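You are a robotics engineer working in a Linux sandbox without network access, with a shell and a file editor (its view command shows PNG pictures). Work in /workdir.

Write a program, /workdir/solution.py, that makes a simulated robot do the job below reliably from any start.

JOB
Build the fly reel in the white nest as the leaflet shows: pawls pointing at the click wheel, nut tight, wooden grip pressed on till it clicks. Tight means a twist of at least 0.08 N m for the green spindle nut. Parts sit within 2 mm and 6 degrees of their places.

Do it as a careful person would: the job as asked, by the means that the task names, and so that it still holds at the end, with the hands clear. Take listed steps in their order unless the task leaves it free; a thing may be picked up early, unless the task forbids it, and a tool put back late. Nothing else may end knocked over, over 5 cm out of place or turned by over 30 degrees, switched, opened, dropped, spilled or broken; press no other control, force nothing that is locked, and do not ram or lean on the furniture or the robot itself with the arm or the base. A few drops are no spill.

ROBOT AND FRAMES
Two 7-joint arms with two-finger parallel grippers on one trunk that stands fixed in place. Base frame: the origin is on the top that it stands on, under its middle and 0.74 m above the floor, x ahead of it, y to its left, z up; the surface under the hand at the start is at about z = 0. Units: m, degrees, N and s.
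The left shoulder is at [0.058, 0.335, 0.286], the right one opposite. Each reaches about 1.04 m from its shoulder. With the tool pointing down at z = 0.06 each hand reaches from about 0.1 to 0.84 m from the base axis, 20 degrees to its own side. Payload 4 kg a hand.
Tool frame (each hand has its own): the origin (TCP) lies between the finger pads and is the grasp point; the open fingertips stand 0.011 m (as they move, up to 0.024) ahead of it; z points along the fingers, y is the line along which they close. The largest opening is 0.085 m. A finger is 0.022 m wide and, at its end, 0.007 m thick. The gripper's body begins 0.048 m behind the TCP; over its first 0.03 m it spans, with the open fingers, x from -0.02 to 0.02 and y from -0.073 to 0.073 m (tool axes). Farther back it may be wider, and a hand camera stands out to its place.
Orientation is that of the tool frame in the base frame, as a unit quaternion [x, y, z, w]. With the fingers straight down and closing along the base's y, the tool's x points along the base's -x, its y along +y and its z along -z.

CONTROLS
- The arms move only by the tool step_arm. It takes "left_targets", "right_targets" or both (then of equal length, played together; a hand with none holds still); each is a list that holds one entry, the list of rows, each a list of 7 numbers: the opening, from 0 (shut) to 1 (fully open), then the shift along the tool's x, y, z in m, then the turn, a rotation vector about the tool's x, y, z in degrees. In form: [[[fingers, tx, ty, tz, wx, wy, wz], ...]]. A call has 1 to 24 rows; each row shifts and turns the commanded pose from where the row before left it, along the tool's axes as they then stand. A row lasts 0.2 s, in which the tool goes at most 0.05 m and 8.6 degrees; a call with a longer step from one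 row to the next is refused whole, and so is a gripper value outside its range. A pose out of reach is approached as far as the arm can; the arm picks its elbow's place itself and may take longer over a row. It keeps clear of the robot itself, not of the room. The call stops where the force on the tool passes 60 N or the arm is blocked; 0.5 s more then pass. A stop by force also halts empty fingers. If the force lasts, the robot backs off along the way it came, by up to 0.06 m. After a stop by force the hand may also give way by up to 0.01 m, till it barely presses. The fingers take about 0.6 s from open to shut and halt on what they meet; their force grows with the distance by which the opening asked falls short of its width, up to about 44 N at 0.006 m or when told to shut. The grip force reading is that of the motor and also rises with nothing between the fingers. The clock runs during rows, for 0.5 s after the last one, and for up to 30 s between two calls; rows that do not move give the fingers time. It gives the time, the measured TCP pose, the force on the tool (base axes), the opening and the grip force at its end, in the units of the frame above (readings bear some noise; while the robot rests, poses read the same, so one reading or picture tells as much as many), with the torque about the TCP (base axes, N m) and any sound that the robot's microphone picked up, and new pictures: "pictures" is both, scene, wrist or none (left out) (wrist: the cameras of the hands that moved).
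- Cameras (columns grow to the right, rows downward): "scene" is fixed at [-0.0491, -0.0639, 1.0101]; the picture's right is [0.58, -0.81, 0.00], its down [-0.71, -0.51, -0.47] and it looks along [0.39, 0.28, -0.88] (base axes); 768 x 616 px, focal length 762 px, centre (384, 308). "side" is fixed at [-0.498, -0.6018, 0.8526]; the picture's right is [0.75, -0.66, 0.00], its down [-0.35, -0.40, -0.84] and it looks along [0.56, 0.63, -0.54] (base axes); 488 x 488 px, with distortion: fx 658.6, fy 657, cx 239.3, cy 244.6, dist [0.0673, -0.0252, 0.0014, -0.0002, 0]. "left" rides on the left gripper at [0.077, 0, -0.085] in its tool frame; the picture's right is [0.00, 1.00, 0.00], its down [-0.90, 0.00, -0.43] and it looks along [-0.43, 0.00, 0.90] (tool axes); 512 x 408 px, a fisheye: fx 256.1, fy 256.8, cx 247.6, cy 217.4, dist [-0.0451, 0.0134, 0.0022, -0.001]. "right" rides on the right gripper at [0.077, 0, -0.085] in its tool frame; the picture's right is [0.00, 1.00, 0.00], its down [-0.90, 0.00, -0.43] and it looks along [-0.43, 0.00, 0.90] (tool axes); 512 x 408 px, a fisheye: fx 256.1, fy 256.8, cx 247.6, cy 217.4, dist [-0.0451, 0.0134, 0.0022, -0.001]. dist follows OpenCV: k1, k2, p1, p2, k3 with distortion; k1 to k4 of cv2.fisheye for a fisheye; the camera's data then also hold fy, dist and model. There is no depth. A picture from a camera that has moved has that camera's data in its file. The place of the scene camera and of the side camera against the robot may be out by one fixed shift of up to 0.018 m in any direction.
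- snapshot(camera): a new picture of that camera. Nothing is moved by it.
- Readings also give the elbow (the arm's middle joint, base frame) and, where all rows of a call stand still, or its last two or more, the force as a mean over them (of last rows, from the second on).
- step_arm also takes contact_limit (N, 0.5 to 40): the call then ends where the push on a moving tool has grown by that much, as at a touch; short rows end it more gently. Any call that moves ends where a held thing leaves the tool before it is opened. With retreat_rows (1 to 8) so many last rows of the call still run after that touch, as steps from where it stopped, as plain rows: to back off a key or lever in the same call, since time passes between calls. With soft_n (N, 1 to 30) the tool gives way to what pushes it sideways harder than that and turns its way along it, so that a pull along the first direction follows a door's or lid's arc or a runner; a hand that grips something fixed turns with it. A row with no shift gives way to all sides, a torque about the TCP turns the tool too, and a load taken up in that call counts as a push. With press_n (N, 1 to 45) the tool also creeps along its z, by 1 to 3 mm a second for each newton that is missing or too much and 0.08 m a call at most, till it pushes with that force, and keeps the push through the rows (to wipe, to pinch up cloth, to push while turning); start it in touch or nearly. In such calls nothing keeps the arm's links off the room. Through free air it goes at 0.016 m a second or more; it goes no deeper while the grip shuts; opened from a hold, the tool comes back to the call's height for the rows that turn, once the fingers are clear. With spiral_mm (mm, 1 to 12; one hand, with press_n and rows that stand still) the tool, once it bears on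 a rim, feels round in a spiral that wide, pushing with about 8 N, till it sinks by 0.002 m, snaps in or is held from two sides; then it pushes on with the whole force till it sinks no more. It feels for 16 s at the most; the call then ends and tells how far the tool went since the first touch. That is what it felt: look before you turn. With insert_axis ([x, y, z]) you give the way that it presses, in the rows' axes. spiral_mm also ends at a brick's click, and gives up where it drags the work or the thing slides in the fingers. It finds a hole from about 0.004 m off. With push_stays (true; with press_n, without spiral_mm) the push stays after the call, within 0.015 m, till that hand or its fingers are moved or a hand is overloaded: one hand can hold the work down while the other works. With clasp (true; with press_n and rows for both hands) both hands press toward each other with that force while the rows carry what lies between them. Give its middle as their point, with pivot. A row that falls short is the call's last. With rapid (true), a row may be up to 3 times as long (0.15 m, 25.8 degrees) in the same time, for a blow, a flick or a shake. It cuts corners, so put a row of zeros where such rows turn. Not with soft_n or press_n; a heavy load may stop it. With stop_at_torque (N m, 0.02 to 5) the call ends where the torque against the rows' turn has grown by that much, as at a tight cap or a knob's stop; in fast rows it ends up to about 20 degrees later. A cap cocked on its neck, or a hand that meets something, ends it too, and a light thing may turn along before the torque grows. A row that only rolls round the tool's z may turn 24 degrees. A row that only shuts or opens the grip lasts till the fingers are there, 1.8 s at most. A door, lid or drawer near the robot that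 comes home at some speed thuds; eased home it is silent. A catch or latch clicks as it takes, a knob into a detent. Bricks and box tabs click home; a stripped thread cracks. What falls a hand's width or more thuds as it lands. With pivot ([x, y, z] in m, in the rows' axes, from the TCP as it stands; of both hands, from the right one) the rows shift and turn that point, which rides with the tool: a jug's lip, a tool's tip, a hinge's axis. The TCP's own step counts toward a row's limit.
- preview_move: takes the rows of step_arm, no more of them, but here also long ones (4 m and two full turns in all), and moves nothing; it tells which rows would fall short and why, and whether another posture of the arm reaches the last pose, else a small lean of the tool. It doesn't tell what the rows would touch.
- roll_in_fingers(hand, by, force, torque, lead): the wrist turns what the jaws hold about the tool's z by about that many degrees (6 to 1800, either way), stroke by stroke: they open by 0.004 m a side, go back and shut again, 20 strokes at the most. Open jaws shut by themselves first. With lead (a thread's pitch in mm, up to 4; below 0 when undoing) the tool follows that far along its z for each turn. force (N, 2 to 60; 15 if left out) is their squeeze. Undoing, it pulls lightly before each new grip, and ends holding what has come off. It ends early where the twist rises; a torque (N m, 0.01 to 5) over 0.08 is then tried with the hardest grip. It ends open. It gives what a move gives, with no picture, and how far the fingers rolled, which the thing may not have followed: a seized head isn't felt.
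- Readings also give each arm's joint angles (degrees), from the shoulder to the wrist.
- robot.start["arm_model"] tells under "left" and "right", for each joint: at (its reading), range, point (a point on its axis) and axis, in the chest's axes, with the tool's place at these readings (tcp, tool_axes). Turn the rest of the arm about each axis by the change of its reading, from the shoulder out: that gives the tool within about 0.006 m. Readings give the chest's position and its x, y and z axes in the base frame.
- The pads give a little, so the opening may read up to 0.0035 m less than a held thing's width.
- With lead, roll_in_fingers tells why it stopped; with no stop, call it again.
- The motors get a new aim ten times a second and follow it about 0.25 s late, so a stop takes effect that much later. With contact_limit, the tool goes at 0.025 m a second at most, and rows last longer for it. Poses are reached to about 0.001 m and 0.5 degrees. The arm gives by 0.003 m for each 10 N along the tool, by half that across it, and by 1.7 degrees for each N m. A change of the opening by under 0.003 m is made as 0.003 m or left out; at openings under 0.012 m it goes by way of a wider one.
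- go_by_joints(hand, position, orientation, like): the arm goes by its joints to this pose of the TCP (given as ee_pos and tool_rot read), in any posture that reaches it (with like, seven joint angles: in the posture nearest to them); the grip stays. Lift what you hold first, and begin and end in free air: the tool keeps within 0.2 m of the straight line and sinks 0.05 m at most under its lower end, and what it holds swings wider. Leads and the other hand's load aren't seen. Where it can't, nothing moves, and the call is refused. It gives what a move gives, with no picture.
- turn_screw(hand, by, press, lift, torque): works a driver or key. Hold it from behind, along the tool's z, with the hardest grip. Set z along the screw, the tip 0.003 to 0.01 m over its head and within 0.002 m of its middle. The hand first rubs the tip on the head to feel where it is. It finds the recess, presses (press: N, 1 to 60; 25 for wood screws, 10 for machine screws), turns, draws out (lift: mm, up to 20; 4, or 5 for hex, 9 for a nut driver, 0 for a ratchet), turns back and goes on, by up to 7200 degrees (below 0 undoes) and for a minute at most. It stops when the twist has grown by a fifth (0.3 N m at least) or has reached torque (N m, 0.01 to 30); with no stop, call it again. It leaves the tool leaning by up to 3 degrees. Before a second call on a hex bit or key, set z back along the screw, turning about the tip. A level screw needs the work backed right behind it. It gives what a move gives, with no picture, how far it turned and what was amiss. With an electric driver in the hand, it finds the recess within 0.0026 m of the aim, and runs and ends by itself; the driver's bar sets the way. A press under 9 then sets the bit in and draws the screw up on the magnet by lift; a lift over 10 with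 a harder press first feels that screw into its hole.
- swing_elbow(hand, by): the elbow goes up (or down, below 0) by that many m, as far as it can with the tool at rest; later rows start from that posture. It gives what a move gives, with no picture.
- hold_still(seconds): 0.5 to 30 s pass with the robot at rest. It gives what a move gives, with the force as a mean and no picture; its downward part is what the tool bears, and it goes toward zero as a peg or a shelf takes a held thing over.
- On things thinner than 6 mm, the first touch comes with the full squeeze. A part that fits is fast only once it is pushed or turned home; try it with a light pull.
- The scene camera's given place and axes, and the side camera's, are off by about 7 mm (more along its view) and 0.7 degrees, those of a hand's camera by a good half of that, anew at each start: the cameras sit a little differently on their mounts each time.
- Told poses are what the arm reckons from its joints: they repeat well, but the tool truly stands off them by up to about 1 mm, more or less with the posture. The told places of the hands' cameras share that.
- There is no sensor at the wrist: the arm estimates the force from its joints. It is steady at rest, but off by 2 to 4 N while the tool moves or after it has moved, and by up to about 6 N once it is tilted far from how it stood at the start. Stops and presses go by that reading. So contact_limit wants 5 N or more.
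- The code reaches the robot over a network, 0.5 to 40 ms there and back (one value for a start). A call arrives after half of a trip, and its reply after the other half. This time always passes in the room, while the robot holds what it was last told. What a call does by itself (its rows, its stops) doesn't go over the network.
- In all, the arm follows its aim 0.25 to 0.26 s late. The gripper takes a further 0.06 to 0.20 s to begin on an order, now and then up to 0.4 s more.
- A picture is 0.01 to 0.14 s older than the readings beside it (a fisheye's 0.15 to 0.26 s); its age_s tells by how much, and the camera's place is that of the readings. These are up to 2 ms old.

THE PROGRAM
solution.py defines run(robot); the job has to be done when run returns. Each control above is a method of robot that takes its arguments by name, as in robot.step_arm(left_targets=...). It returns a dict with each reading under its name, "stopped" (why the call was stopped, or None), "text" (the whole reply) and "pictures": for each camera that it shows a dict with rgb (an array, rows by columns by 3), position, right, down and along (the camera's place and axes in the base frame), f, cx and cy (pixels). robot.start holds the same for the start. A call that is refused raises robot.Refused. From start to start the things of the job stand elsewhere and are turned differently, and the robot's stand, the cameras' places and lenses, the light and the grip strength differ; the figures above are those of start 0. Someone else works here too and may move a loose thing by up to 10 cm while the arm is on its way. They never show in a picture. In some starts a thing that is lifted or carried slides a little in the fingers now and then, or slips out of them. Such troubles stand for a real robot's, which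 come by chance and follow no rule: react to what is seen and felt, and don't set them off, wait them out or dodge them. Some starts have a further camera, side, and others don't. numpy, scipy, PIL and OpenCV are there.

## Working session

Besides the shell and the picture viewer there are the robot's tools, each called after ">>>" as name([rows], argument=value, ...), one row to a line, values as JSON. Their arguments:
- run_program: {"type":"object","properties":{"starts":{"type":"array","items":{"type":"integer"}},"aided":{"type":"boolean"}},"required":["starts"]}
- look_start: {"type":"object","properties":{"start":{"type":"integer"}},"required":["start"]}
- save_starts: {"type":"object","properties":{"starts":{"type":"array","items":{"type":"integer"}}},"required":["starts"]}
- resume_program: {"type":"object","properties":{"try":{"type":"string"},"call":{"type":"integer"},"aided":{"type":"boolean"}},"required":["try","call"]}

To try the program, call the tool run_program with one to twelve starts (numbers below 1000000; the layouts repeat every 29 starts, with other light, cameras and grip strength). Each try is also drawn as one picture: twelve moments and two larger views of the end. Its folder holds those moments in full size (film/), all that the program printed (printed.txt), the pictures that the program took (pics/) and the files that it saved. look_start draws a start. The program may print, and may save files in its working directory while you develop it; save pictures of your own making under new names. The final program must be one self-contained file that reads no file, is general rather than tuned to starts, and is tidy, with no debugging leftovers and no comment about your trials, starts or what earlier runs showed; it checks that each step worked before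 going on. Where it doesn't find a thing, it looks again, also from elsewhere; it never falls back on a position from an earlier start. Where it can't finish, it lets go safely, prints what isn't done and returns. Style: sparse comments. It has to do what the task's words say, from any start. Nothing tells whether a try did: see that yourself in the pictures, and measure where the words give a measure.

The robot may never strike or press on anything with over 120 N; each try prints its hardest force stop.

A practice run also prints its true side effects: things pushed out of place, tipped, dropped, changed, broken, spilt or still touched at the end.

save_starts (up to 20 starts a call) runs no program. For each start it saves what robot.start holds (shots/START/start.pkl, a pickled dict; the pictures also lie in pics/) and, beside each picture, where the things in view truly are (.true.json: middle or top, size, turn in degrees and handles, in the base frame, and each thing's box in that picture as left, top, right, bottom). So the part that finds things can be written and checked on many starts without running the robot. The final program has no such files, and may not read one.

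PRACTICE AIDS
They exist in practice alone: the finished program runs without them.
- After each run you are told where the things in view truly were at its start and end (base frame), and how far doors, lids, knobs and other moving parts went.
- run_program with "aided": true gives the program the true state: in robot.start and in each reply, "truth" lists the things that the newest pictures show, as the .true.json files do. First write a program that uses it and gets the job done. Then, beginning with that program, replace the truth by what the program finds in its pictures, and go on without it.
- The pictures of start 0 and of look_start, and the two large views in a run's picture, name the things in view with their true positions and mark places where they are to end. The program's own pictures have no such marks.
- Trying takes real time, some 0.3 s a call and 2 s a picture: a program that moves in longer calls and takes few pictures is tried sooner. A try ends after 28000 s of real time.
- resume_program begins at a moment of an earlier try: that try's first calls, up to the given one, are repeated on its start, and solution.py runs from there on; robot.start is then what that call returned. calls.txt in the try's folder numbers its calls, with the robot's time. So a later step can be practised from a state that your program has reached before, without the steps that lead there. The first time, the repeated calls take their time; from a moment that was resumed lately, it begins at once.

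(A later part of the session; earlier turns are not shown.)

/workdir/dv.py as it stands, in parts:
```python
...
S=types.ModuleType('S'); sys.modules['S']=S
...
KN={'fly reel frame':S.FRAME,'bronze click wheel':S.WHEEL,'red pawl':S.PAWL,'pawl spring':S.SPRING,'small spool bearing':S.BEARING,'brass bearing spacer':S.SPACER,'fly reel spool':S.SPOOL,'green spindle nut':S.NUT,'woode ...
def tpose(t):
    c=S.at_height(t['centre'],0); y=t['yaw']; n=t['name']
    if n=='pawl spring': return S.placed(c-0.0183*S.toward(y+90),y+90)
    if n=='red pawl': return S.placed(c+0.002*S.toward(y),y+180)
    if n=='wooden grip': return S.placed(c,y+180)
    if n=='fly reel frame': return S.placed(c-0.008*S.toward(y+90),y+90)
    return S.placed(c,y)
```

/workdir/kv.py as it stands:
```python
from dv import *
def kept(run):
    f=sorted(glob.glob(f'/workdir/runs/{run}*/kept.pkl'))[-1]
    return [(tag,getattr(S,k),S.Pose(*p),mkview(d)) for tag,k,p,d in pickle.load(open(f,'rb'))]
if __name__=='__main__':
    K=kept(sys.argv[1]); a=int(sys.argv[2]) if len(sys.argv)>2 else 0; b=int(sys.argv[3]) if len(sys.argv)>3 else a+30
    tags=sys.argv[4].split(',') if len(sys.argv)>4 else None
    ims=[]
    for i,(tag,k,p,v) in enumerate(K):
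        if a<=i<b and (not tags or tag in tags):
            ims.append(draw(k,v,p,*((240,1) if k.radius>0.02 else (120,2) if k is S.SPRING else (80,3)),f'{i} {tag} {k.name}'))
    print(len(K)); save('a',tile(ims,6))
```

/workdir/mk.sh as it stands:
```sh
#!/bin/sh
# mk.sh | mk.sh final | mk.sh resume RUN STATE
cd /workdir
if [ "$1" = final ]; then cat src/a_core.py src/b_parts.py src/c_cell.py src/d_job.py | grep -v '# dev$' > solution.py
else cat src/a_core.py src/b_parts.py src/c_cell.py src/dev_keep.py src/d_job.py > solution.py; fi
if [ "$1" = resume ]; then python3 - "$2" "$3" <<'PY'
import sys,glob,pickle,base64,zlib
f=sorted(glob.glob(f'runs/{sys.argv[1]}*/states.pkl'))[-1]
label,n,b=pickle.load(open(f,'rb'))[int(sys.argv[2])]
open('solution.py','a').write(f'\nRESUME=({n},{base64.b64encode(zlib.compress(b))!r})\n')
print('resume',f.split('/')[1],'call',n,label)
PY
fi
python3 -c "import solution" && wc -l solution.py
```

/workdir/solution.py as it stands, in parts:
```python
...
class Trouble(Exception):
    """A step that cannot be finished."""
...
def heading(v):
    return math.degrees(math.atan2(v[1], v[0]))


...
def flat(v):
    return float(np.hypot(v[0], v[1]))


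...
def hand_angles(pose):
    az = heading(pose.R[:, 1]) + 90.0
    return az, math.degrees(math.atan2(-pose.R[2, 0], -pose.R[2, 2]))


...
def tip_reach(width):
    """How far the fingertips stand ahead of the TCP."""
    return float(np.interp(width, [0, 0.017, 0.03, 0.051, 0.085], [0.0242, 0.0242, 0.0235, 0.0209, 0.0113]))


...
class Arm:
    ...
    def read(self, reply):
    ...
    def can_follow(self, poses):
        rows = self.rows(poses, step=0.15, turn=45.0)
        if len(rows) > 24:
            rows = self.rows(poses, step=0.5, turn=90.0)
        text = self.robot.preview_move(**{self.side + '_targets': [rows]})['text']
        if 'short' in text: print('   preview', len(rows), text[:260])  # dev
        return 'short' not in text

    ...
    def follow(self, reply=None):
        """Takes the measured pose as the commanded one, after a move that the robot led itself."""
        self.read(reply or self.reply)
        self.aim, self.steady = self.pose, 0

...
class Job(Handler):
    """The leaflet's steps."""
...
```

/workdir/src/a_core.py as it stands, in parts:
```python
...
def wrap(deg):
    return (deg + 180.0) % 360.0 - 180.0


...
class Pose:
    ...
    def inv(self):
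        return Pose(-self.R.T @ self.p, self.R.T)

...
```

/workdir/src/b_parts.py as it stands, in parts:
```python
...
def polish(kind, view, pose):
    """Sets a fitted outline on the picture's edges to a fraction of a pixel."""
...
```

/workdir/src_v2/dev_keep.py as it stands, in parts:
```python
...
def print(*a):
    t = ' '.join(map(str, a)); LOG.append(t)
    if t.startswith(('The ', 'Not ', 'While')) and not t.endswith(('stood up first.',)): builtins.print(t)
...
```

```bash
cd /workdir; for s in 42 43; do echo "#### $s"; sed -n '/state [0-9]* pawl/,$p' runs/029_start$s/log.txt | grep -v '^  seen\|^  down\|^  base' | cut -c1-230; done
```

```text
#### 42
== state 2 pawl call 68
plan pawl left [207.  -0.] [-88.  -0.] [ 0.   0.  28.2] 3.4
  closed 0.012 0.26 [-0.73  0.48 -1.01] -0.2
  carried 0.012 0.29 [ 0.33 -0.22  0.  ] -0.0
  lowered [0.58 0.05 4.19] True [ 0.9 -0.9  0.4] 
   spiral {'stopped': 'stopped in row 3 (left hand): it sank and bears again, or is held from two sides; the commanded pose is now the measured one', 'the left tool went since the first touch': [0.0003, 0.0018, 0.0]} [ 0.4 -1.4  1
  placed [ 0.14 -0.34] -0.8 0.84
== state 3 pawl call 83
plan pawl left [159. -45.] [205. -45.] [-6.65 -3.1  26.19] 3.7
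  closed 0.012 0.28 [ 0.36 -0.2  -0.48] -0.1
  carried 0.012 0.34 [-0.06  0.06  0.  ] 0.0
  lowered [ 0.05 -0.18  2.66] True [-0.6 -2.5 -1.1] 
The pawl once more: it had to be moved first.
== state 4 pawl call 96
   unwound [-59.3, 27.3, 19.4, 63.6, -8.8, 90.4, -38.4]
plan pawl right [-0. -0.] [91. -0.] [ 0.   0.  28.2] 4.8
  closed 0.012 0.2 [-0.36  0.11 -0.73] -0.3
  carried 0.012 0.21 [ 0.32 -0.1  -0.  ] -0.0
  lowered [ 0.55  0.1  -0.13] False [0.6 0.8 1.1] 
  placed [-0.42  0.12] 1.0 0.78
  touched [ 0.38  0.34 -0.28] False [ 0.6 -0.9  4.5]
  placed [-0.06  0.16] 0.2 0.77
== state 5 spring call 119
plan spring right [92. -0.] [17. -0.] [ 0.   0.  28.7] 3.9
  closed 0.0108 0.3 [-0.16 -0.18  0.55] 2.4
  carried 0.0108 0.49 [ 0.33  0.14 -0.  ] -1.3
  lowered [0.17 0.12 2.15] True [-0.4  1.7  1.9] 
  placed [-1.51 -0.  ] -1.2 0.64
== state 6 spring call 131
plan spring right [-22.  -0.] [197.  -0.] [ 0.   0.  28.7] 5.1
  closed 0.0108 0.35 [-0.29 -0.21  0.16] 2.1
  carried 0.0108 0.25 [-0.06  0.33  0.  ] -1.0
  lowered [0.02 0.32 1.56] False [-0.3  0.7  4.9] 
  placed [-1.21 -0.61] -0.0 0.58
== state 7 bearing call 145
plan bearing right [180.  -0.] [181.  -0.] [ 0.  0. 26.] 1.8
  closed 0.0156 0.65 [ 1.33 -0.1  -0.89] -0.1
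  carried 0.0156 0.51 [ 0.1  -0.06  0.  ] -0.0
  lowered [-0.91 -0.22 40.51] True [-0.3 -0.5 -0.3] 
  pressed 40 29.7 [  0.24   0.35 -11.82] True [ 0.5 -1.3  3.4] 
  pressed 52 0.3 [ -0.46   0.05 -29.4 ] True [-0.4 -2.1  4.1] 
  placed [-0.31 -0.21] -0.0 0.56
== state 8 spacer call 163
plan spacer right [240.  -0.] [196.  -0.] [ 0.   0.  27.2] 1.5
  closed 0.0137 0.38 [-0.37 -0.9   2.67] 0.1
  carried 0.0137 0.38 [-0.06  0.2  -0.  ] 0.0
  lowered [-0.33  0.06 33.37] True [-0.6 -0.2 -1.2] 
  pressed 40 0.1 [ -0.22   1.05 -34.28] True [ 0.4 -0.8  3.6] 
  placed [ 0.2  -0.57] 0.0 0.36
== state 9 bearing call 179
plan bearing right [90. -0.] [61. -0.] [ 0.  0. 26.] 0.2
  closed 0.016 0.98 [-0.03 -1.59 -0.16] 0.0
  carried 0.016 0.45 [ 0.06 -0.23  0.  ] 0.0
  lowered [ 0.85  0.33 16.32] True [ 0.1  0.7 -0.8] 
  pressed 40 0.2 [  0.72   0.83 -17.45] True [0.1 0.6 3.6] 
  placed [-0.05  1.11] 0.0 0.78
== state 10 spool call 195
plan spool right [42. -0.] [-29.  -0.] [ 0.    0.   50.88] 0.3
The spool once more: it was not where it had been seen.
== state 11 spool call 199
stock 3 / 3 [('spoo', 265, -66, 0, 0.98), ('nut', 223, 231, 0, 0.7), ('grip', 168, 218, 0, 0.59)]
plan spool left [62. -0.] [-13.  -0.] [ 0.    0.   50.88] 0.4
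  closed 0.0236 0.61 [0.3  0.13 0.22] -0.0
  carried 0.0236 0.59 [ 0.07 -0.11  0.  ] 0.2
  lowered [ 0.3  -0.22  2.15] True [ 0.2 -0.8  1.3] 
  placed [0.09 0.23] 0.0 0.77
== state 12 nut call 231
   unwound [-59.2, 27.5, 19.8, 63.4, -9.1, 90.7, -38.2]
plan nut right [30. -0.] [17. -0.] [ 0.    0.   26.96] 1.5
  closed 0.0217 0.28 [-0.55 -0.1   0.51] -0.1
  carried 0.0217 0.42 [ 0.17  0.06 -0.  ] 0.0
  lowered [0.49 0.65 4.75] True [1.4 0.4 0.7] 
  rolled {'fingers rolled': 880.0, 'strokes': 6} 1.7
  rolled {'fingers rolled': 900.0, 'strokes': 6} 3.1
  rolled {'stopped': 'the twist at the wrist rose to the torque asked for', 'fingers rolled': 373.0, 'strokes': 5} 3.9
  placed [-0.07  0.97] 0.0 0.57
== state 13 grip call 251
plan grip right [-51.  -0.] [-15.  -0.] [ 9.5  0.  25.4] 0.5
  closed 0.0156 0.26 [ 1.15 -1.9   0.65] 12.9
  carried 0.0156 0.36 [ 0. -0. -0.] 0.5
  lowered [-0.35  0.15  2.86] True [-0.2  0.7  0. ] 
The grip once more: it had to be moved first.
== state 14 grip call 263
plan grip right [-29. -55.] [-30.  31.] [21.01 -0.   24.19] 3.7
  closed 0.0152 0.3 [-0.34 -0.07  0.49] 0.7
  carried 0.0152 0.49 [ 0.5 -0.1  0. ] -0.0
  lowered [ 0.07 -0.81  2.69] True [-0.7  2.2  1.6] 
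The grip once more: it had to be stood up first.
== state 15 grip call 275
plan grip right [-45.  -0.] [-59.  -0.] [ 0.   0.  36.2] 0.1
  closed 0.0156 0.26 [-0.22 -0.21 -0.19] -0.1
  carried 0.0156 0.39 [ 0.16 -0.1   0.  ] -0.0
  lowered [0.18 0.01 5.2 ] True [1.5 1.2 1.1] 
  pressed 20 2.5 [ 1.17  0.63 -3.78] True [-0.4  0.2  1.5] 
  pressed 40 2.2 [ 3.17  2.63 -0.3 ] True [-0.3  0.6  1.8] 
  pressed 52 -27.1 [  2.57   2.93 -29.3 ] False [-0.3 -0.1  8.1] 
Not done: the grip did not click. Still to fit: grip
#### 43
== state 2 pawl call 74
plan pawl right [203.  -0.] [95. -0.] [ 0.   0.  28.2] 3.5
  closed 0.012 0.2 [ 0.15  0.41 -0.91] 0.2
  carried 0.012 0.2 [ 0.16 -0.18  0.  ] -0.0
  lowered [0.17 0.34 0.6 ] False [-0.4 -0.4 -0.4] 
  placed [-0.14 -0.19] 0.1 0.76
== state 3 pawl call 88
plan pawl right [-59.  -0.] [-86.  -0.] [ 0.   0.  28.2] 4.0
  closed 0.012 0.21 [-0.61  0.42 -0.78] -0.0
  carried 0.012 0.28 [ 0.7  -0.16  0.  ] -0.0
  lowered [0.15 0.57 5.02] True [-0.9 -1.1 -0.8] 
   spiral {'stopped': 'stopped in row 3 (right hand): it sank and bears again, or is held from two sides; the commanded pose is now the measured one', 'the right tool went since the first touch': [-0.0006, -0.0006, -0.0093]} [-0.1
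  placed [-0.3 -0.6] 2.3 0.83
  touched [0.44 0.28 0.18] False [-1.7 -0.1  3.1]
  placed [-0.42 -0.34] 1.5 0.8
  touched [ 0.4   0.83 -0.02] False [-2.1  0.5  2.2]
  placed [-0.07 -0.48] 1.4 0.82
  touched [ 0.06  0.67 -0.11] False [-1.5 -0.3  5.7]
  placed [ 0.01 -0.4 ] 2.2 0.78
  touched [ 0.51  0.13 -0.11] False [-2.5  0.   3.3]
== state 4 spring call 122
plan spring right [-89.  15.] [270.  15.] [-1.92  0.   27.52] 5.5
The spring once more: it lay elsewhere.
== state 5 spring call 126
plan spring right [-72.  -0.] [19. -0.] [ 0.   0.  28.7] 8.4
  closed 0.0108 0.41 [-0.29 -0.05 -0.13] 3.6
  carried 0.0108 0.5 [0.06 0.1  0.  ] -0.9
  lowered [0.92 0.22 1.87] False [ 0.  -0.5  3.4] 
  placed [0.51 0.83] -3.6 0.56
== state 6 spring call 140
plan spring right [46. -0.] [200.  -0.] [ 0.   0.  28.7] 4.8
The spring once more: it lay elsewhere.
== state 7 spring call 143
plan spring right [41. -0.] [20. -0.] [ 0.   0.  28.7] 5.4
  closed 0.0108 0.3 [-0.   -0.46  0.49] 1.0
  carried 0.0108 0.62 [-0.1   0.06  0.  ] 0.0
  lowered [0.61 0.15 2.09] False [-1.1  0.   4.3] 
  placed [1.23 0.  ] 0.0 0.6
== state 8 bearing call 156
plan bearing right [15. -0.] [19. -0.] [ 0.  0. 26.] 3.2
  closed 0.016 1.0 [ 0.22 -0.08 -0.11] 0.1
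  carried 0.016 0.93 [-0.06 -0.1   0.  ] -0.0
  lowered [ 0.82 -0.46 39.79] True [ 0.4 -0.2 -0.8] 
  pressed 40 35.5 [ 0.73  0.76 -5.53] True [-1.7  0.2  2.8] 
  pressed 52 30.4 [-0.67  0.16 -5.1 ] True [-0.7 -2.2  2.8] 
Not done: the bearing stays 30 mm above its seat. Still to fit: bearing, spacer, bearing, spool, nut, grip
```

```bash
cd /workdir && for s in 44 55; do echo "#### $s"; sed -n '/state [0-9]* pawl/,$p' runs/029_start$s/log.txt | grep -v '^  seen\|^  down\|^  base' | cut -c1-230; done
```

```text
#### 44
== state 2 pawl call 68
plan pawl right [134.  -0.] [93. -0.] [ 0.   0.  28.2] 4.8
  closed 0.012 0.17 [-0.11  0.37  0.02] 0.0
  carried 0.012 0.23 [ 0.16 -0.18 -0.  ] -0.0
  lowered [-0.01  0.36 -0.48] False [ 2.7 -0.4 -0.3] 
  placed [-0.15  0.4 ] -1.0 0.82
== state 3 pawl call 85
plan pawl right [18. 30.] [15. 30.] [-4.   -1.07 27.76] 2.4
  closed 0.012 0.17 [-0.18 -0.02  0.34] 0.2
  carried 0.012 0.22 [0.09 0.09 0.  ] -0.0
  lowered [0.16 0.46 2.88] True [1.8 0.9 1.3] 
The pawl once more: it had to be moved first.
== state 4 pawl call 97
plan pawl right [-1. -0.] [-86.  -0.] [ 0.   0.  28.2] 4.0
  closed 0.012 0.16 [ 0.26  0.33 -0.23] 0.1
  carried 0.012 0.29 [ 0.1  -0.17  0.  ] 0.0
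  lowered [-0.15 -0.14  0.56] False [2.1 2.7 0.5] 
  placed [-0.18 -0.31] 0.3 0.84
== state 5 spring call 109
plan spring right [-20.  -0.] [19. -0.] [ 0.   0.  28.7] 5.2
  closed 0.0107 0.28 [ 0.24 -0.16 -0.13] -0.4
  carried 0.0107 0.6 [-0.22 -0.16 -0.  ] 0.2
  lowered [0.4  0.65 1.57] False [ 1.5 -0.3  2.7] 
  placed [1.08 0.35] -0.4 0.63
== state 6 spring call 122
plan spring right [97. -0.] [18. -0.] [ 0.   0.  28.7] 4.1
  closed 0.0107 0.39 [-0.88 -0.02 -0.93] 1.2
  carried 0.0107 0.52 [ 0.3 -0.   0. ] -0.4
  lowered [0.09 0.2  0.76] False [3.4 0.2 0. ] 
  placed [-1.16  0.4 ] -0.2 0.64
== state 7 bearing call 135
plan bearing right [ 0. -0.] [-11.  -0.] [ 0.  0. 26.] 1.8
  closed 0.016 0.99 [ 0.61  0.05 -0.56] -0.0
  carried 0.016 0.67 [0.06 0.06 0.  ] 0.0
  lowered [ 0.43  0.04 40.34] True [ 2.4 -0.2  0.3] 
  pressed 40 34.0 [ 0.36  0.91 -7.38] True [1.1 0.4 2.5] 
  pressed 52 0.6 [ -0.04  -0.19 -33.4 ] True [ 1.2 -0.6  0.9] 
  placed [ 0.74 -0.29] 0.0 0.6
== state 8 spacer call 153
plan spacer left [30. -0.] [-27.  -0.] [ 0.   0.  27.2] 3.2
  closed 0.0135 0.66 [ 0.23 -0.02  0.04] -0.2
  carried 0.0135 0.29 [-0.76 -0.06  0.  ] 0.0
The spacer once more: it slid in the fingers.
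== state 9 spacer call 165
  carried 0.0135 0.61 [-0.06 -0.06  0.  ] 0.0
  lowered [ 0.55 -0.34  2.94] True [ 0.  -0.7 -0.4] 
plan spacer left [-0. -0.] [-27.  -0.] [ 0.   0.  27.2] 0.3
  closed 0.0135 0.62 [-0.8  -0.56 -0.08] -0.1
  carried 0.0135 0.29 [-0.7  -0.24 -0.  ] 0.0
  lowered [0.07 0.11 2.13] True [0.4 1.5 0.5] 
  placed [0.08 0.  ] 0.0 0.37
== state 10 bearing call 184
plan bearing right [30. -0.] [18. -0.] [ 0.  0. 26.] 1.5
  closed 0.016 1.0 [-0.29 -0.11  1.16] 0.1
  carried 0.016 0.95 [0.23 0.06 0.  ] -0.0
  lowered [ 0.39 -0.09 16.76] True [ 2.9  1.4 -2.5] 
  pressed 40 11.4 [ 0.89  2.22 -6.82] True [ 0.2 -0.8  2.7] 
  pressed 52 11.1 [ 0.59  3.02 -0.3 ] True [ 0.2 -1.3  2.5] 
Not done: the bearing stays 11 mm above its seat. Still to fit: bearing, spool, nut, grip
#### 55
== state 2 pawl call 68
plan pawl left [205.  -0.] [-85.  -0.] [ 0.   0.  28.2] 3.4
  closed 0.012 0.21 [0.1  0.14 0.07] -0.1
  carried 0.012 0.2 [0.62 0.1  0.  ] 0.0
  lowered [0.42 0.08 0.07] False [-0.4 -0.2  0.9] 
  placed [-0.1  -0.49] 4.6 0.76
  touched [ 0.13  0.01 -0.4 ] False [-1.1  0.4  5.8]
  placed [-0.06 -0.41] 2.4 0.75
  touched [-0.19 -0.55 -0.5 ] False [-1.1  1.4  5.4]
  placed [-0.35 -0.31] 2.5 0.73
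  touched [ 0.14 -0.17 -0.6 ] False [-0.7  0.5  6.7]
  placed [-0.18 -0.51] 2.8 0.81
  touched [-0.17 -0.24 -0.2 ] True [ 0.  -0.6  1. ]
== state 3 pawl call 100
plan pawl left [230.  -0.] [95. -0.] [ 0.   0.  28.2] 3.6
  closed 0.012 0.14 [ 0.47 -0.03 -0.61] 0.3
  carried 0.012 0.18 [-0.1   0.34 -0.  ] -0.0
  lowered [-0.17  0.61 -0.41] False [-0.1  0.1  2.6] 
  placed [-0.22  0.4 ] -0.5 0.72
== state 4 spring call 113
plan spring left [-82.  -0.] [20. -0.] [ 0.   0.  28.7] 4.4
  closed 0.0109 0.34 [ 0.5  -0.31  0.24] 0.2
   SHORT [320.8   62.3   59.96] [20. -0.] [275.1 -58.5 105.1] [18. -0.] [-0.3 -0.2 -0.2] [62.0, 32.5, 1.6, 103.6, -1.1, 44.0, -78.0] {'stopped': 'stopped in row 16 (left hand): the held thing left the tool; the commanded pose is n
  carried 0.0 0.18 [ 5.87  2.11 -0.  ] 10.6
The spring once more: it slipped out of the fingers.
== state 5 spring call 124
   unwound [-58.7, 27.2, 20.1, 63.9, -8.9, 90.3, -38.2]
plan spring right [-67.  -0.] [20. -0.] [ 0.   0.  28.7] 6.6
  closed 0.0109 0.37 [ 0.57 -0.03  0.44] 0.8
  carried 0.0109 0.61 [-0.32 -0.15  0.  ] -0.0
  lowered [ 0.23 -0.03  1.94] False [-1.1  1.1  4. ] 
  placed [0.87 0.48] -1.6 0.61
== state 6 spring call 142
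stock 7 / 7 [('spoo', 443, -124, 0, 0.88), ('nut', 238, 151, 0, 0.61), ('bear', 285, 288, 0, 0.98), ('bear', 243, -5, 0, 0.97), ('grip', 265, 89, 0, 0.54), ('spac', 420, -34, 0, 0.71), ('spri', 279, -61, 0, 0.7)]
plan spring left [193.  -0.] [21. -0.] [ 0.   0.  28.7] 4.7
  closed 0.0109 0.25 [-1.17 -0.29 -0.34] 3.0
  carried 0.0109 0.48 [0.6  0.47 0.  ] -1.4
  lowered [ 0.77 -0.31  0.76] False [-0.1 -0.8  4.4] 
  placed [-1.34 -0.47] -0.0 0.62
== state 7 bearing call 176
plan bearing left [-15.  -0.] [ 6. -0.] [ 0.  0. 26.] 1.7
  closed 0.016 0.76 [-0.33 -0.15 -0.3 ] 0.0
  carried 0.016 0.98 [-0.1  0.   0. ] -0.0
  lowered [ 1.09 -0.35 40.1 ] True [-0.4  0.5  0.7] 
  pressed 40 0.3 [  1.18  -0.98 -41.01] True [-0.3  0.7  2.7] 
  placed [ 0.75 -0.62] -0.0 0.6
== state 8 spacer call 192
plan spacer left [-30.  -0.] [-25.  -0.] [ 0.   0.  27.2] 0.4
  closed 0.0137 0.38 [-0.58  0.08  0.44] -0.2
  carried 0.0137 0.3 [-0.56  0.34  0.  ] 0.0
  lowered [-0.05 -0.12  2.54] True [-0.2 -0.2  2.1] 
  placed [-0.31  0.  ] -0.0 0.37
== state 9 bearing call 204
   unwound [-58.2, 27.0, 21.0, 64.3, -9.3, 89.9, -37.8]
plan bearing right [15. -0.] [ 5. -0.] [ 0.  0. 26.] 1.5
  closed 0.016 0.99 [ 2.18  0.64 -1.5 ] -0.3
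  carried 0.016 0.97 [ 0.17  0.06 -0.  ] 0.0
  lowered [-0.5   0.29 18.4 ] True [-0.9  0.8 -2. ] 
  pressed 40 8.6 [  0.14   2.19 -10.94] True [-0.6 -0.6  2.6] 
  pressed 52 7.4 [ 0.24  3.39 -1.2 ] True [-2.1 -2.7  4.3] 
Not done: the bearing stays 7 mm above its seat. Still to fit: bearing, spool, nut, grip
```

```bash
cd /workdir && grep -n 'down\|closed' runs/029_start42/log.txt | sed -n '17,24p'; grep -n 'down\|closed' runs/029_start55/log.txt | tail -4; tail -32 runs/029_start42/calls.txt | cut -c1-250; python3 - <<'E'
from kv import *
K=kept('029_start43')
for i,(tag,k,p,v) in enumerate(K):
    if i>30: print(i,tag,k.name,[(t['centre'],t['yaw'],t['tilt'],t['foot_top_z']) for t in v.truth if t['name']=='pawl spring'])
E
python3 kv.py 029_start43 36 60
```

```text
101:  down [-0.11  0.99 -2.6 ] False [ 1.   0.6 -0.3]
102:  closed 0.0137 0.38 [-0.37 -0.9   2.67] 0.1
113:  down [-0.21  0.34 -0.1 ] False [-0.6  0.5  0.7]
114:  closed 0.016 0.98 [-0.03 -1.59 -0.16] 0.0
130:  down [-0.    0.31 -0.18] False [ 0.7 -0.7 -0.2]
131:  closed 0.0236 0.61 [0.3  0.13 0.22] -0.0
140:  down [ 0.32  0.58 -1.36] False [ 0.4 -0.7  0.6]
141:  closed 0.0217 0.28 [-0.55 -0.1   0.51] -0.1
106:  down [ 0.58  0.14 -0.3 ] False [-0.2 -1.3  1.6]
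107:  closed 0.0137 0.38 [-0.58  0.08  0.44] -0.2
118:  down [-2.26  0.53  1.6 ] False [-0.4  0.4 -0.8]
119:  closed 0.016 0.99 [ 2.18  0.64 -1.5 ] -0.3
264 768.3 s preview_move
265 768.3 s preview_move
266 772.8 s step_arm
267 776.2 s step_arm
268 778.3 s step_arm
269 780.2 s step_arm
270 781.4 s step_arm
271 786.5 s step_arm
272 787.4 s step_arm
273 789.8 s step_arm
274 791.7 s step_arm
275 793.0 s step_arm
276 793.5 s preview_move
277 793.6 s preview_move
278 796.5 s step_arm
279 799.6 s step_arm
280 801.6 s step_arm
281 803.5 s step_arm
282 804.4 s step_arm
283 807.4 s step_arm
284 808.4 s step_arm
285 811.0 s step_arm
286 812.9 s step_arm
287 813.6 s step_arm
288 815.7 s step_arm
289 817.9 s step_arm
290 821.1 s step_arm
291 822.4 s step_arm
292 825.7 s step_arm
293 826.5 s step_arm
294 831.9 s step_arm
295 835.1 s step_arm
31 placed pawl [([0.514, -0.071, 0.004], 2.0, 0, [0.0, 0.008]), ([0.243, -0.152, 0.004], -64.0, 0, [0.0, 0.008])]
32 take spring [([0.514, -0.071, 0.004], 2.0, 0, [0.0, 0.008]), ([0.243, -0.152, 0.004], -64.0, 0, [0.0, 0.008])]
33 take spring [([0.494, -0.017, 0.004], 2.0, 0, [0.0, 0.008]), ([0.243, -0.152, 0.004], -64.0, 0, [0.0, 0.008])]
34 take spring [([0.494, -0.017, 0.004], 2.0, 0, [0.0, 0.008]), ([0.243, -0.152, 0.004], -64.0, 0, [0.0, 0.008])]
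35 take spring [([0.494, -0.017, 0.004], 2.0, 0, [0.0, 0.008]), ([0.243, -0.152, 0.004], -64.0, 0, [0.0, 0.008])]
36 closed spring [([0.494, -0.017, 0.004], 1.0, 0, [0.0, 0.008]), ([0.243, -0.152, 0.004], -64.0, 0, [0.0, 0.008])]
37 hover spring [([0.341, 0.207, 0.036], 89.0, 1, [0.032, 0.04]), ([0.243, -0.152, 0.004], -64.0, 0, [0.0, 0.008])]
38 base frame [([0.341, 0.207, 0.036], 89.0, 1, [0.032, 0.04]), ([0.243, -0.152, 0.004], -64.0, 0, [0.0, 0.008])]
39 base frame [([0.342, 0.206, 0.02], 91.0, 8, [0.012, 0.027]), ([0.243, -0.152, 0.004], -64.0, 0, [0.0, 0.008])]
40 placed spring [([0.342, 0.206, 0.02], 91.0, 8, [0.012, 0.027]), ([0.243, -0.152, 0.004], -64.0, 0, [0.0, 0.008])]
41 take spring [([0.342, 0.206, 0.02], 91.0, 8, [0.012, 0.027]), ([0.243, -0.152, 0.004], -64.0, 0, [0.0, 0.008])]
42 take spring [([0.342, 0.206, 0.02], 91.0, 8, [0.012, 0.027]), ([0.243, -0.152, 0.004], -64.0, 0, [0.0, 0.008])]
43 take spring [([0.342, 0.206, 0.02], 91.0, 8, [0.012, 0.027]), ([0.243, -0.152, 0.004], -64.0, 0, [0.0, 0.008])]
44 closed spring [([0.342, 0.206, 0.02], 91.0, 8, [0.012, 0.027]), ([0.243, -0.152, 0.004], -64.0, 0, [0.0, 0.008])]
45 hover spring [([0.342, 0.206, 0.02], 91.0, 8, [0.012, 0.027]), ([0.338, 0.142, 0.036], -86.0, 0, [0.032, 0.04])]
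46 base frame [([0.342, 0.206, 0.02], 91.0, 8, [0.012, 0.027]), ([0.338, 0.142, 0.036], -86.0, 0, [0.032, 0.04])]
47 base frame [([0.342, 0.206, 0.019], 91.0, 8, [0.012, 0.027]), ([0.339, 0.143, 0.014], -86.0, 0, [0.01, 0.018])]
48 placed spring [([0.342, 0.206, 0.019], 91.0, 8, [0.012, 0.027]), ([0.339, 0.143, 0.014], -86.0, 0, [0.01, 0.018])]
49 take bearing [([0.342, 0.206, 0.019], 91.0, 8, [0.012, 0.027]), ([0.339, 0.143, 0.014], -86.0, 0, [0.01, 0.018])]
50 take bearing [([0.342, 0.206, 0.019], 91.0, 8, [0.012, 0.027]), ([0.339, 0.143, 0.014], -86.0, 0, [0.01, 0.018])]
51 closed bearing [([0.342, 0.206, 0.019], 91.0, 8, [0.012, 0.027]), ([0.339, 0.143, 0.014], -86.0, 0, [0.01, 0.018])]
52 hover bearing [([0.342, 0.206, 0.019], 91.0, 8, [0.012, 0.027]), ([0.339, 0.143, 0.014], -86.0, 0, [0.01, 0.018])]
53 base frame [([0.342, 0.206, 0.019], 91.0, 8, [0.012, 0.027]), ([0.339, 0.143, 0.014], -86.0, 0, [0.01, 0.018])]
54
```

View /workdir/v/a.png

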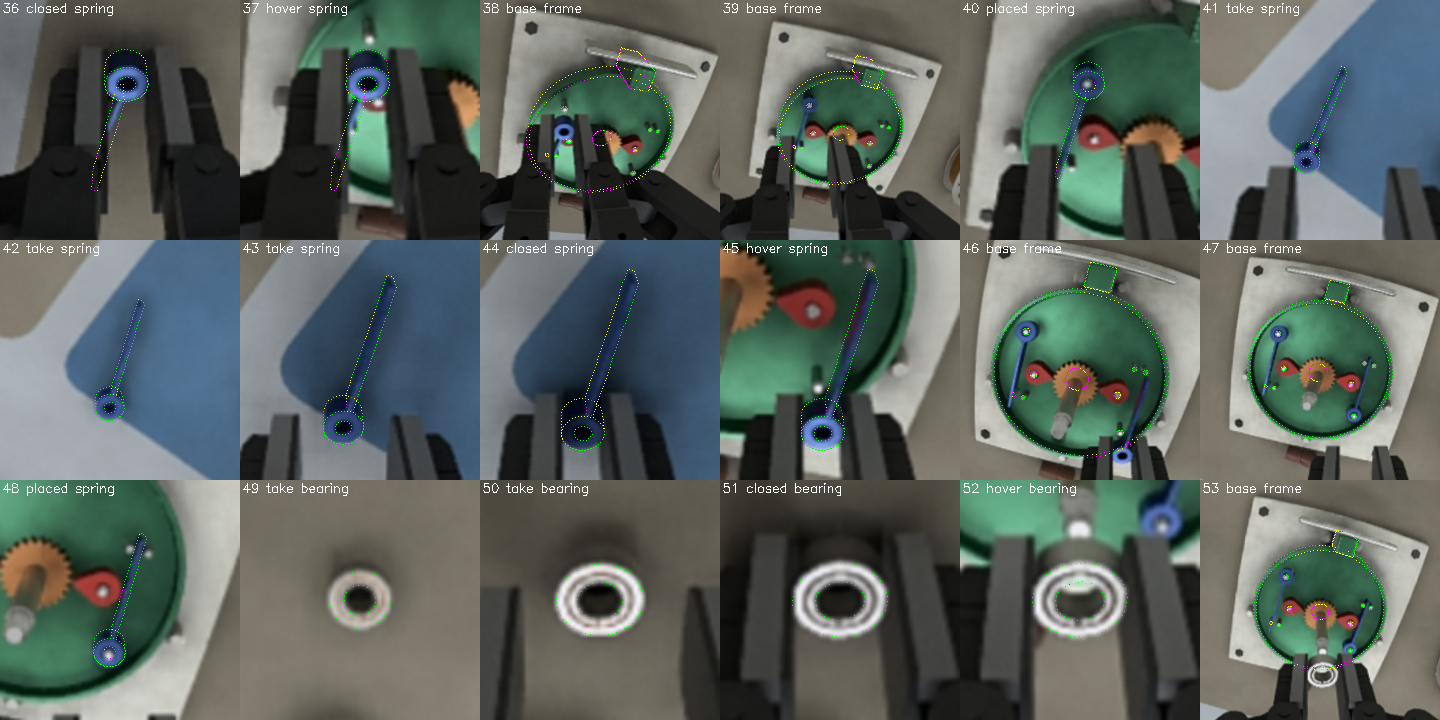

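```bash
cd /workdir && ./mk.sh resume 029_start42 15 && cat >> solution.py <<'E'
def press(self, arm, top, force):
    start, seat = arm.aim, top + tip_reach(arm.opening)
    print('start', (arm.pose.p-start.p)*1000, arm.force, hand_angles(arm.pose), heading(arm.pose.p-arm.shoulder), flat(arm.pose.p-arm.shoulder))
    ref=arm.pose
    def rep(t):
        print(t, (arm.pose.p-ref.p)*1000, 'rot', Rotation.from_matrix(arm.pose.R@ref.R.T).as_rotvec(degrees=True), 'F', arm.force, 'M', arm.reply[arm.side+'_moment'], arm.heard, arm.reply['stopped'])
    for k in range(1,10):
        rows=[[0,0,0,0.002,0,0,0]]+[[0]*7]*2
        arm.read(self.robot.step_arm(**{arm.side+'_targets':[rows]})); rep(k*2)
        if arm.heard or arm.force[2]>25: break
    for j in range(k):
        arm.read(self.robot.step_arm(**{arm.side+'_targets':[[[0,0,0,-0.002,0,0,0]]+[[0]*7]*2]})); rep(-j)
    arm.read(self.robot.step_arm(**{arm.side+'_targets':[[[0,0,0,0.002,0,0,0]]*15]},contact_limit=20)); rep('cl'); print(arm.reply['text'])
    arm.read(self.robot.step_arm(**{arm.side+'_targets':[[[0]*7]*3]})); rep('still')
    arm.read(self.robot.step_arm(**{arm.side+'_targets':[[[0,0,0,-0.01,0,0,0]]+[[0]*7]*3]})); rep('up10')
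    arm.follow()
    raise Trouble('exp')
Job.press=press
E
```

```text
resume 029_start42 call 275 grip
1415 solution.py
```

>>> resume_program(try="029_start42", call=275, aided=true)

```text
start 42: the program ran to its end; ended at 850 s after 36 calls; force stops 0; side effects: none; picture: runs/030_start42/film.png
truly, at the start (base frame, m): fly reel frame middle [0.349, 0.294, 0.031], turned -21.0 degrees; bronze click wheel middle [0.149, 0.047, 0.004], turned 8.0 degrees; red pawl middle [0.081, 0.047, 0.004], turned -45.0 degrees; pawl spring middle [0.251, -0.156, 0.004], turned 53.0 degrees; small spool bearing middle [0.126, 0.142, 0.004], turned -66.0 degrees; red pawl middle [0.222, -0.103, 0.004], turned -153.0 degrees; pawl spring middle [0.205, -0.004, 0.004], turned 167.0 degrees; small spool bearing middle [0.44, 0.169, 0.004], turned -78.0 degrees; brass bearing spacer middle [0.041, 0.216, 0.007], turned 31.0 degrees; fly reel spool middle [0.33, -0.047, 0.02], turned 162.0 degrees; green spindle nut middle [0.224, 0.231, 0.007], turned 139.0 degrees; wooden grip middle [0.169, 0.218, 0.007], turned -67.0 degrees; fly reel leaflet middle [0.572, 0.108, 0.133], turned -88.0 degrees; knurled rotor nut middle [0.348, -0.243, 0.007], turned -88.0 degrees; care kit leaflet middle [0.497, 0.666, 0.133], turned -88.0 degrees; winged drag nut middle [0.399, -0.292, 0.01], turned -88.0 degrees
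truly, at the end (base frame, m): fly reel frame middle [0.307, 0.101, 0.037], turned -88.0 degrees; bronze click wheel middle [0.299, 0.101, 0.015], turned 40.0 degrees; red pawl middle [0.298, 0.122, 0.014], turned 92.0 degrees; pawl spring middle [0.297, 0.069, 0.014], turned -88.0 degrees; small spool bearing middle [0.299, 0.101, 0.045], turned -93.0 degrees; red pawl middle [0.3, 0.08, 0.014], turned -88.0 degrees; pawl spring middle [0.302, 0.132, 0.014], turned 92.0 degrees; small spool bearing middle [0.299, 0.101, 0.023], turned -76.0 degrees; fly reel spool middle [0.299, 0.101, 0.041], turned 94.0 degrees; green spindle nut middle [0.299, 0.101, 0.066], turned 125.0 degrees; wooden grip middle [0.301, 0.063, 0.064], turned -73.0 degrees; care kit leaflet middle [0.497, 0.666, 0.133], turned -88.0 degrees; care kit case middle [0.239, 0.614, 0.012], turned -88.0 degrees; scrap tray middle [0.222, -0.55, 0.011], turned -88.0 degrees
Not done: exp. Still to fit: grip
```

```bash
cd /workdir && cut -c1-900 runs/030_start42/log.txt
```

```text
== state 0 grip call 275
plan grip right [-45.  -0.] [-59.  -0.] [ 0.   0.  36.2] 0.1
  seen [ 0.24 -0.45] 0.0 0.5
  seen [-0.07  0.34] 0.0 0.45
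  down [0.52 0.21 0.  ] False [-0.2  0.7  0.8]
  closed 0.0156 0.25 [-0.19 -0.12 -0.28] -0.1
  carried 0.0156 0.42 [0.1  0.22 0.  ] 0.0
  base [-0.94  0.91] -0.34 0.48
  lowered [ 0.35 -0.36  5.12] True [0.3 0.8 0.6] 
start [-0.22 -0.36 -0.16] [ 0.3  0.9 -1.4] (-59.07861525054071, 0.525083730382779) 58.98529502976865 0.46287486429919694
2 [ 0.  -0.3 -2.1] rot [0. 0. 0.] F [ 0.1  1.2 -2.1] M [-0.35, 0.0, -0.11]  None
4 [ 0.1  0.1 -3.3] rot [0. 0. 0.] F [0.5 0.9 1. ] M [-0.26, -0.04, -0.08]  None
6 [ 0.2  0.4 -3.4] rot [-0.06 -0.1   0.1 ] F [-0.2 -0.3  5.7] M [-0.29, -0.04, -0.08]  None
8 [ 0.4  0.5 -3.5] rot [-0.06 -0.1   0.1 ] F [-0.6 -0.7  7.6] M [-0.33, -0.04, -0.06]  None
10 [ 0.8  0.7 -3.8] rot [-0.06 -0.1   0.1 ] F [-0.9 -1.6 11.7] M [-0.37, 0.01, -0.08]  None
12 [ 1.1  1.  -3.8] rot [ 0.04 -0.16  0.1 ] F [-1.4 -2.6 15.7] M [-0.36, 0.0, -0.08]  None
14 [ 1.   0.7 -4. ] rot [ 0.14 -0.21  0.1 ] F [-1.4 -3.8 18.8] M [-0.23, -0.05, -0.05]  None
16 [ 1.2  1.2 -4.1] rot [ 0.14 -0.21  0.1 ] F [-1.8 -4.3 23.6] M [-0.33, -0.01, -0.08]  None
18 [ 1.4  1.1 -4.1] rot [ 0.19 -0.37  0.1 ] F [-2.3 -5.  27.4] M [-0.37, 0.02, -0.06]  None
0 [ 1.5  1.1 -4.1] rot [ 0.24 -0.27  0.1 ] F [-1.9 -4.1 23.5] M [-0.32, 0.0, -0.08]  None
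-1 [ 1.5  1.  -4. ] rot [ 0.24 -0.27  0.1 ] F [-1.4 -3.2 19.5] M [-0.29, -0.01, -0.07]  None
-2 [ 1.5  0.9 -4. ] rot [ 0.24 -0.27 -0.  ] F [-0.9 -2.3 15.7] M [-0.23, 0.0, -0.08]  None
-3 [ 1.4  0.7 -3.9] rot [ 0.24 -0.27 -0.  ] F [-0.3 -1.2 11.7] M [-0.23, -0.05, -0.09]  None
-4 [ 1.3  1.  -3.8] rot [ 0.04 -0.16 -0.  ] F [ 0.4 -0.9  8.2] M [-0.2, -0.02, -0.05]  None
-5 [ 1.   0.6 -3.6] rot [ 0.2  -0.11 -0.  ] F [1.1 1.2 4.1] M [-0.19, -0.02, -0.09]  None
-6 [ 0.5  0.6 -3.4] rot [ 0.1  -0.06  0.1 ] F [0.7 0.9 2.1] M [-0.14, -0.03, -0.09]  None
-7 [ 0.3  0.2 -2.3] rot [0. 0. 0.] F [ 0.7  0.8 -1.8] M [-0.24, 0.1, -0.1]  None
-8 [ 0.6  0.5 -0.2] rot [0. 0. 0.] F [ 0.9  0.4 -1.9] M [-0.21, 0.04, -0.08]  None
cl [ 0.9  1.  -3.6] rot [ 0.14 -0.21 -0.  ] F [ 0.9  1.1 -0.1] M [-0.24, -0.02, 0.01]  stopped in row 8 (right hand): the force on the tool changed by as much as was asked; the commanded pose now lies on the row's line, as far along as the tool got
time_s: 838.4
left_ee_pos: [0.2337, 0.8043, 0.35]
left_tool_rot: [0.537, 0.843, -0.002, 0.001]
left_wrist_force: [-0.8, -0.1, -0.7]
left_moment: [0.09, -0.19, -0.03]
left_grip_width: 0.0293
left_grip_force: 0.1
left_joint angles: [-59.1, 27.5, 19.9, 63.5, -9.1, 90.6, -38.2]
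left_elbow: [0.1559, 0.5011, 0.658]
right_ee_pos: [0.3005, 0.0626, 0.1]
right_tool_rot: [0.87, -0.493, -0.002, -0.006]
right_wrist_force: [0.9, 1.1, -0.1]
right_moment: [-0.24, -0.02, 0.01]
right_grip_width: 0.0
right_grip_force: 31.5
right_joint angles: [48.1, 35.4, -15.1, 101.0, 12.1, 44.5, -128.2]
right_elbow: [0.226, -0.154, 0.6299]
right joints allow a turn about the tool's z of: [110.0, -350.0]
chest position: [-0.0, 0.0002, 0.2858]
chest axes: [[1.0, 0.0, 0.0], [0.0, 1.0, 0.0], [0.0, 0.0, 1.0]]
stopped in row 8 (right hand): the force on the tool changed by as much as was asked; the commanded pose now lies on the row's line, as far along as the tool got
still [ 0.7  0.8 -3.5] rot [ 0.14 -0.21 -0.  ] F [ 0.8  1.  -0.3] M [-0.25, 0.0, 0.02]  None
up10 [-0.3  0.1  6.5] rot [ 0.14 -0.21 -0.  ] F [-0.1  0.3 -1.2] M [-0.12, -0.06, -0.12]  None
Not done: exp. Still to fit: grip
```

```bash
cd /workdir && cat > t.py <<'E'
from kv import *
import dataclasses
D=[]
for run in ('028_start42','028_start43','028_start44','029_start42','029_start43','029_start44','029_start55'):
    K=kept(run); F=None
    for i,(tag,k,p,v) in enumerate(K):
        if k is S.FRAME: F=p
        if k in(S.SPRING,S.PAWL,S.FRAME):
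            T=[t for t in v.truth or [] if KN.get(t['name']) is k]
            if not T: continue
            t=min(T,key=lambda t:S.flat(tpose(t).p-p.p))
            if t['tilt']>2 or S.flat(tpose(t).p-p.p)>0.005: continue
            if tag=='take' and K[i+1][0]=='closed': tag='near'
            if k is S.SPRING and abs(S.wrap(p.yaw-S.hand_angles(v.hand)[0]))<90: continue
            D.append((tag,k,p,v,tpose(t),F))
def ev(name,kind,f):
    r={}; o=[]
    for tag,k,p,v,t,F in D:
        if k is kind:
            q=f(v,p); r.setdefault(tag,[]).append(S.wrap(q.yaw-t.yaw))
            if tag=='placed' and kind is not S.FRAME:
                w=F.inv()@q.p; w=w*np.sign(-w[1]); o.append((w-(S.SPRING_POST if kind is S.SPRING else S.PAWL_PIN))[:2]*1000)
    print(name.ljust(12),' | '.join(f'{t} {np.mean(e):5.1f} ±{np.std(e):.1f} ({np.abs(e).max():.1f},{len(e)})' for t,e in r.items() if t!='down'), (np.mean(o,0).round(2),np.std(o,0).round(2)) if o else '')
for kind in (S.SPRING,S.PAWL,S.FRAME):
    ev(kind.name,kind,lambda v,p:p)
    ev(' polish',kind,lambda v,p:S.polish(kind,v,p))
    if kind is not S.FRAME:
        k2=dataclasses.replace(kind,pieces=[x for i,x in enumerate(kind.pieces) if i!=2])
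        ev(' nohole',kind,lambda v,p:S.polish(k2,v,p))
E
python3 t.py
```

```text
spring       take   0.3 ±0.4 (0.8,10) | near   0.5 ±0.3 (0.8,8) | closed   2.2 ±1.2 (5.2,8) | hover   1.4 ±1.0 (3.9,8) | placed  -0.0 ±0.4 (0.5,7) (array([-1.25, -0.16]), array([0.18, 0.3 ]))
 polish      take   0.3 ±0.3 (0.9,10) | near   0.7 ±0.2 (1.0,8) | closed   2.4 ±1.1 (4.9,8) | hover   1.7 ±1.0 (3.7,8) | placed   0.3 ±0.3 (0.9,7) (array([-0.94, -0.19]), array([0.16, 0.23]))
 nohole      take   0.3 ±0.3 (0.9,10) | near   0.7 ±0.3 (1.0,8) | closed   2.4 ±1.1 (5.0,8) | hover   1.8 ±1.0 (3.9,8) | placed   0.2 ±0.3 (0.9,7) (array([-0.88, -0.18]), array([0.15, 0.23]))
pawl         take  -0.4 ±1.4 (3.6,18) | near  -0.4 ±1.2 (3.6,18) | closed  -0.9 ±1.5 (3.7,18) | hover  -1.1 ±1.7 (5.8,18) | placed  -0.3 ±1.1 (3.6,21) (array([ 0.14, -0.2 ]), array([0.32, 0.17]))
 polish      take   0.1 ±0.8 (1.5,18) | near  -0.1 ±0.9 (1.9,18) | closed  -1.0 ±1.9 (3.5,18) | hover  -1.6 ±1.8 (6.2,18) | placed   0.1 ±0.7 (1.6,21) (array([ 0.15, -0.15]), array([0.32, 0.19]))
 nohole      take   0.1 ±0.7 (1.4,18) | near  -0.1 ±0.9 (1.9,18) | closed  -1.1 ±2.0 (3.6,18) | hover  -1.7 ±1.7 (6.4,18) | placed   0.2 ±0.7 (1.5,21) (array([ 0.16, -0.16]), array([0.33, 0.21]))
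frame        take   0.1 ±0.3 (0.6,9) | near   0.3 ±0.5 (0.9,7) | closed   0.1 ±0.6 (1.0,7) | hover   0.3 ±0.7 (1.1,7) | placed   0.3 ±0.5 (0.9,7) | base   0.3 ±0.5 (1.3,92) | survey  -0.5 ±1.2 (1.7,12) 
 polish      take   0.1 ±0.5 (0.7,9) | near   0.2 ±0.6 (1.1,7) | closed   0.1 ±0.6 (1.1,7) | hover   0.4 ±0.7 (1.4,7) | placed   0.4 ±0.5 (0.9,7) | base   0.3 ±0.6 (1.8,92) | survey   0.2 ±1.2 (2.2,12) 
```

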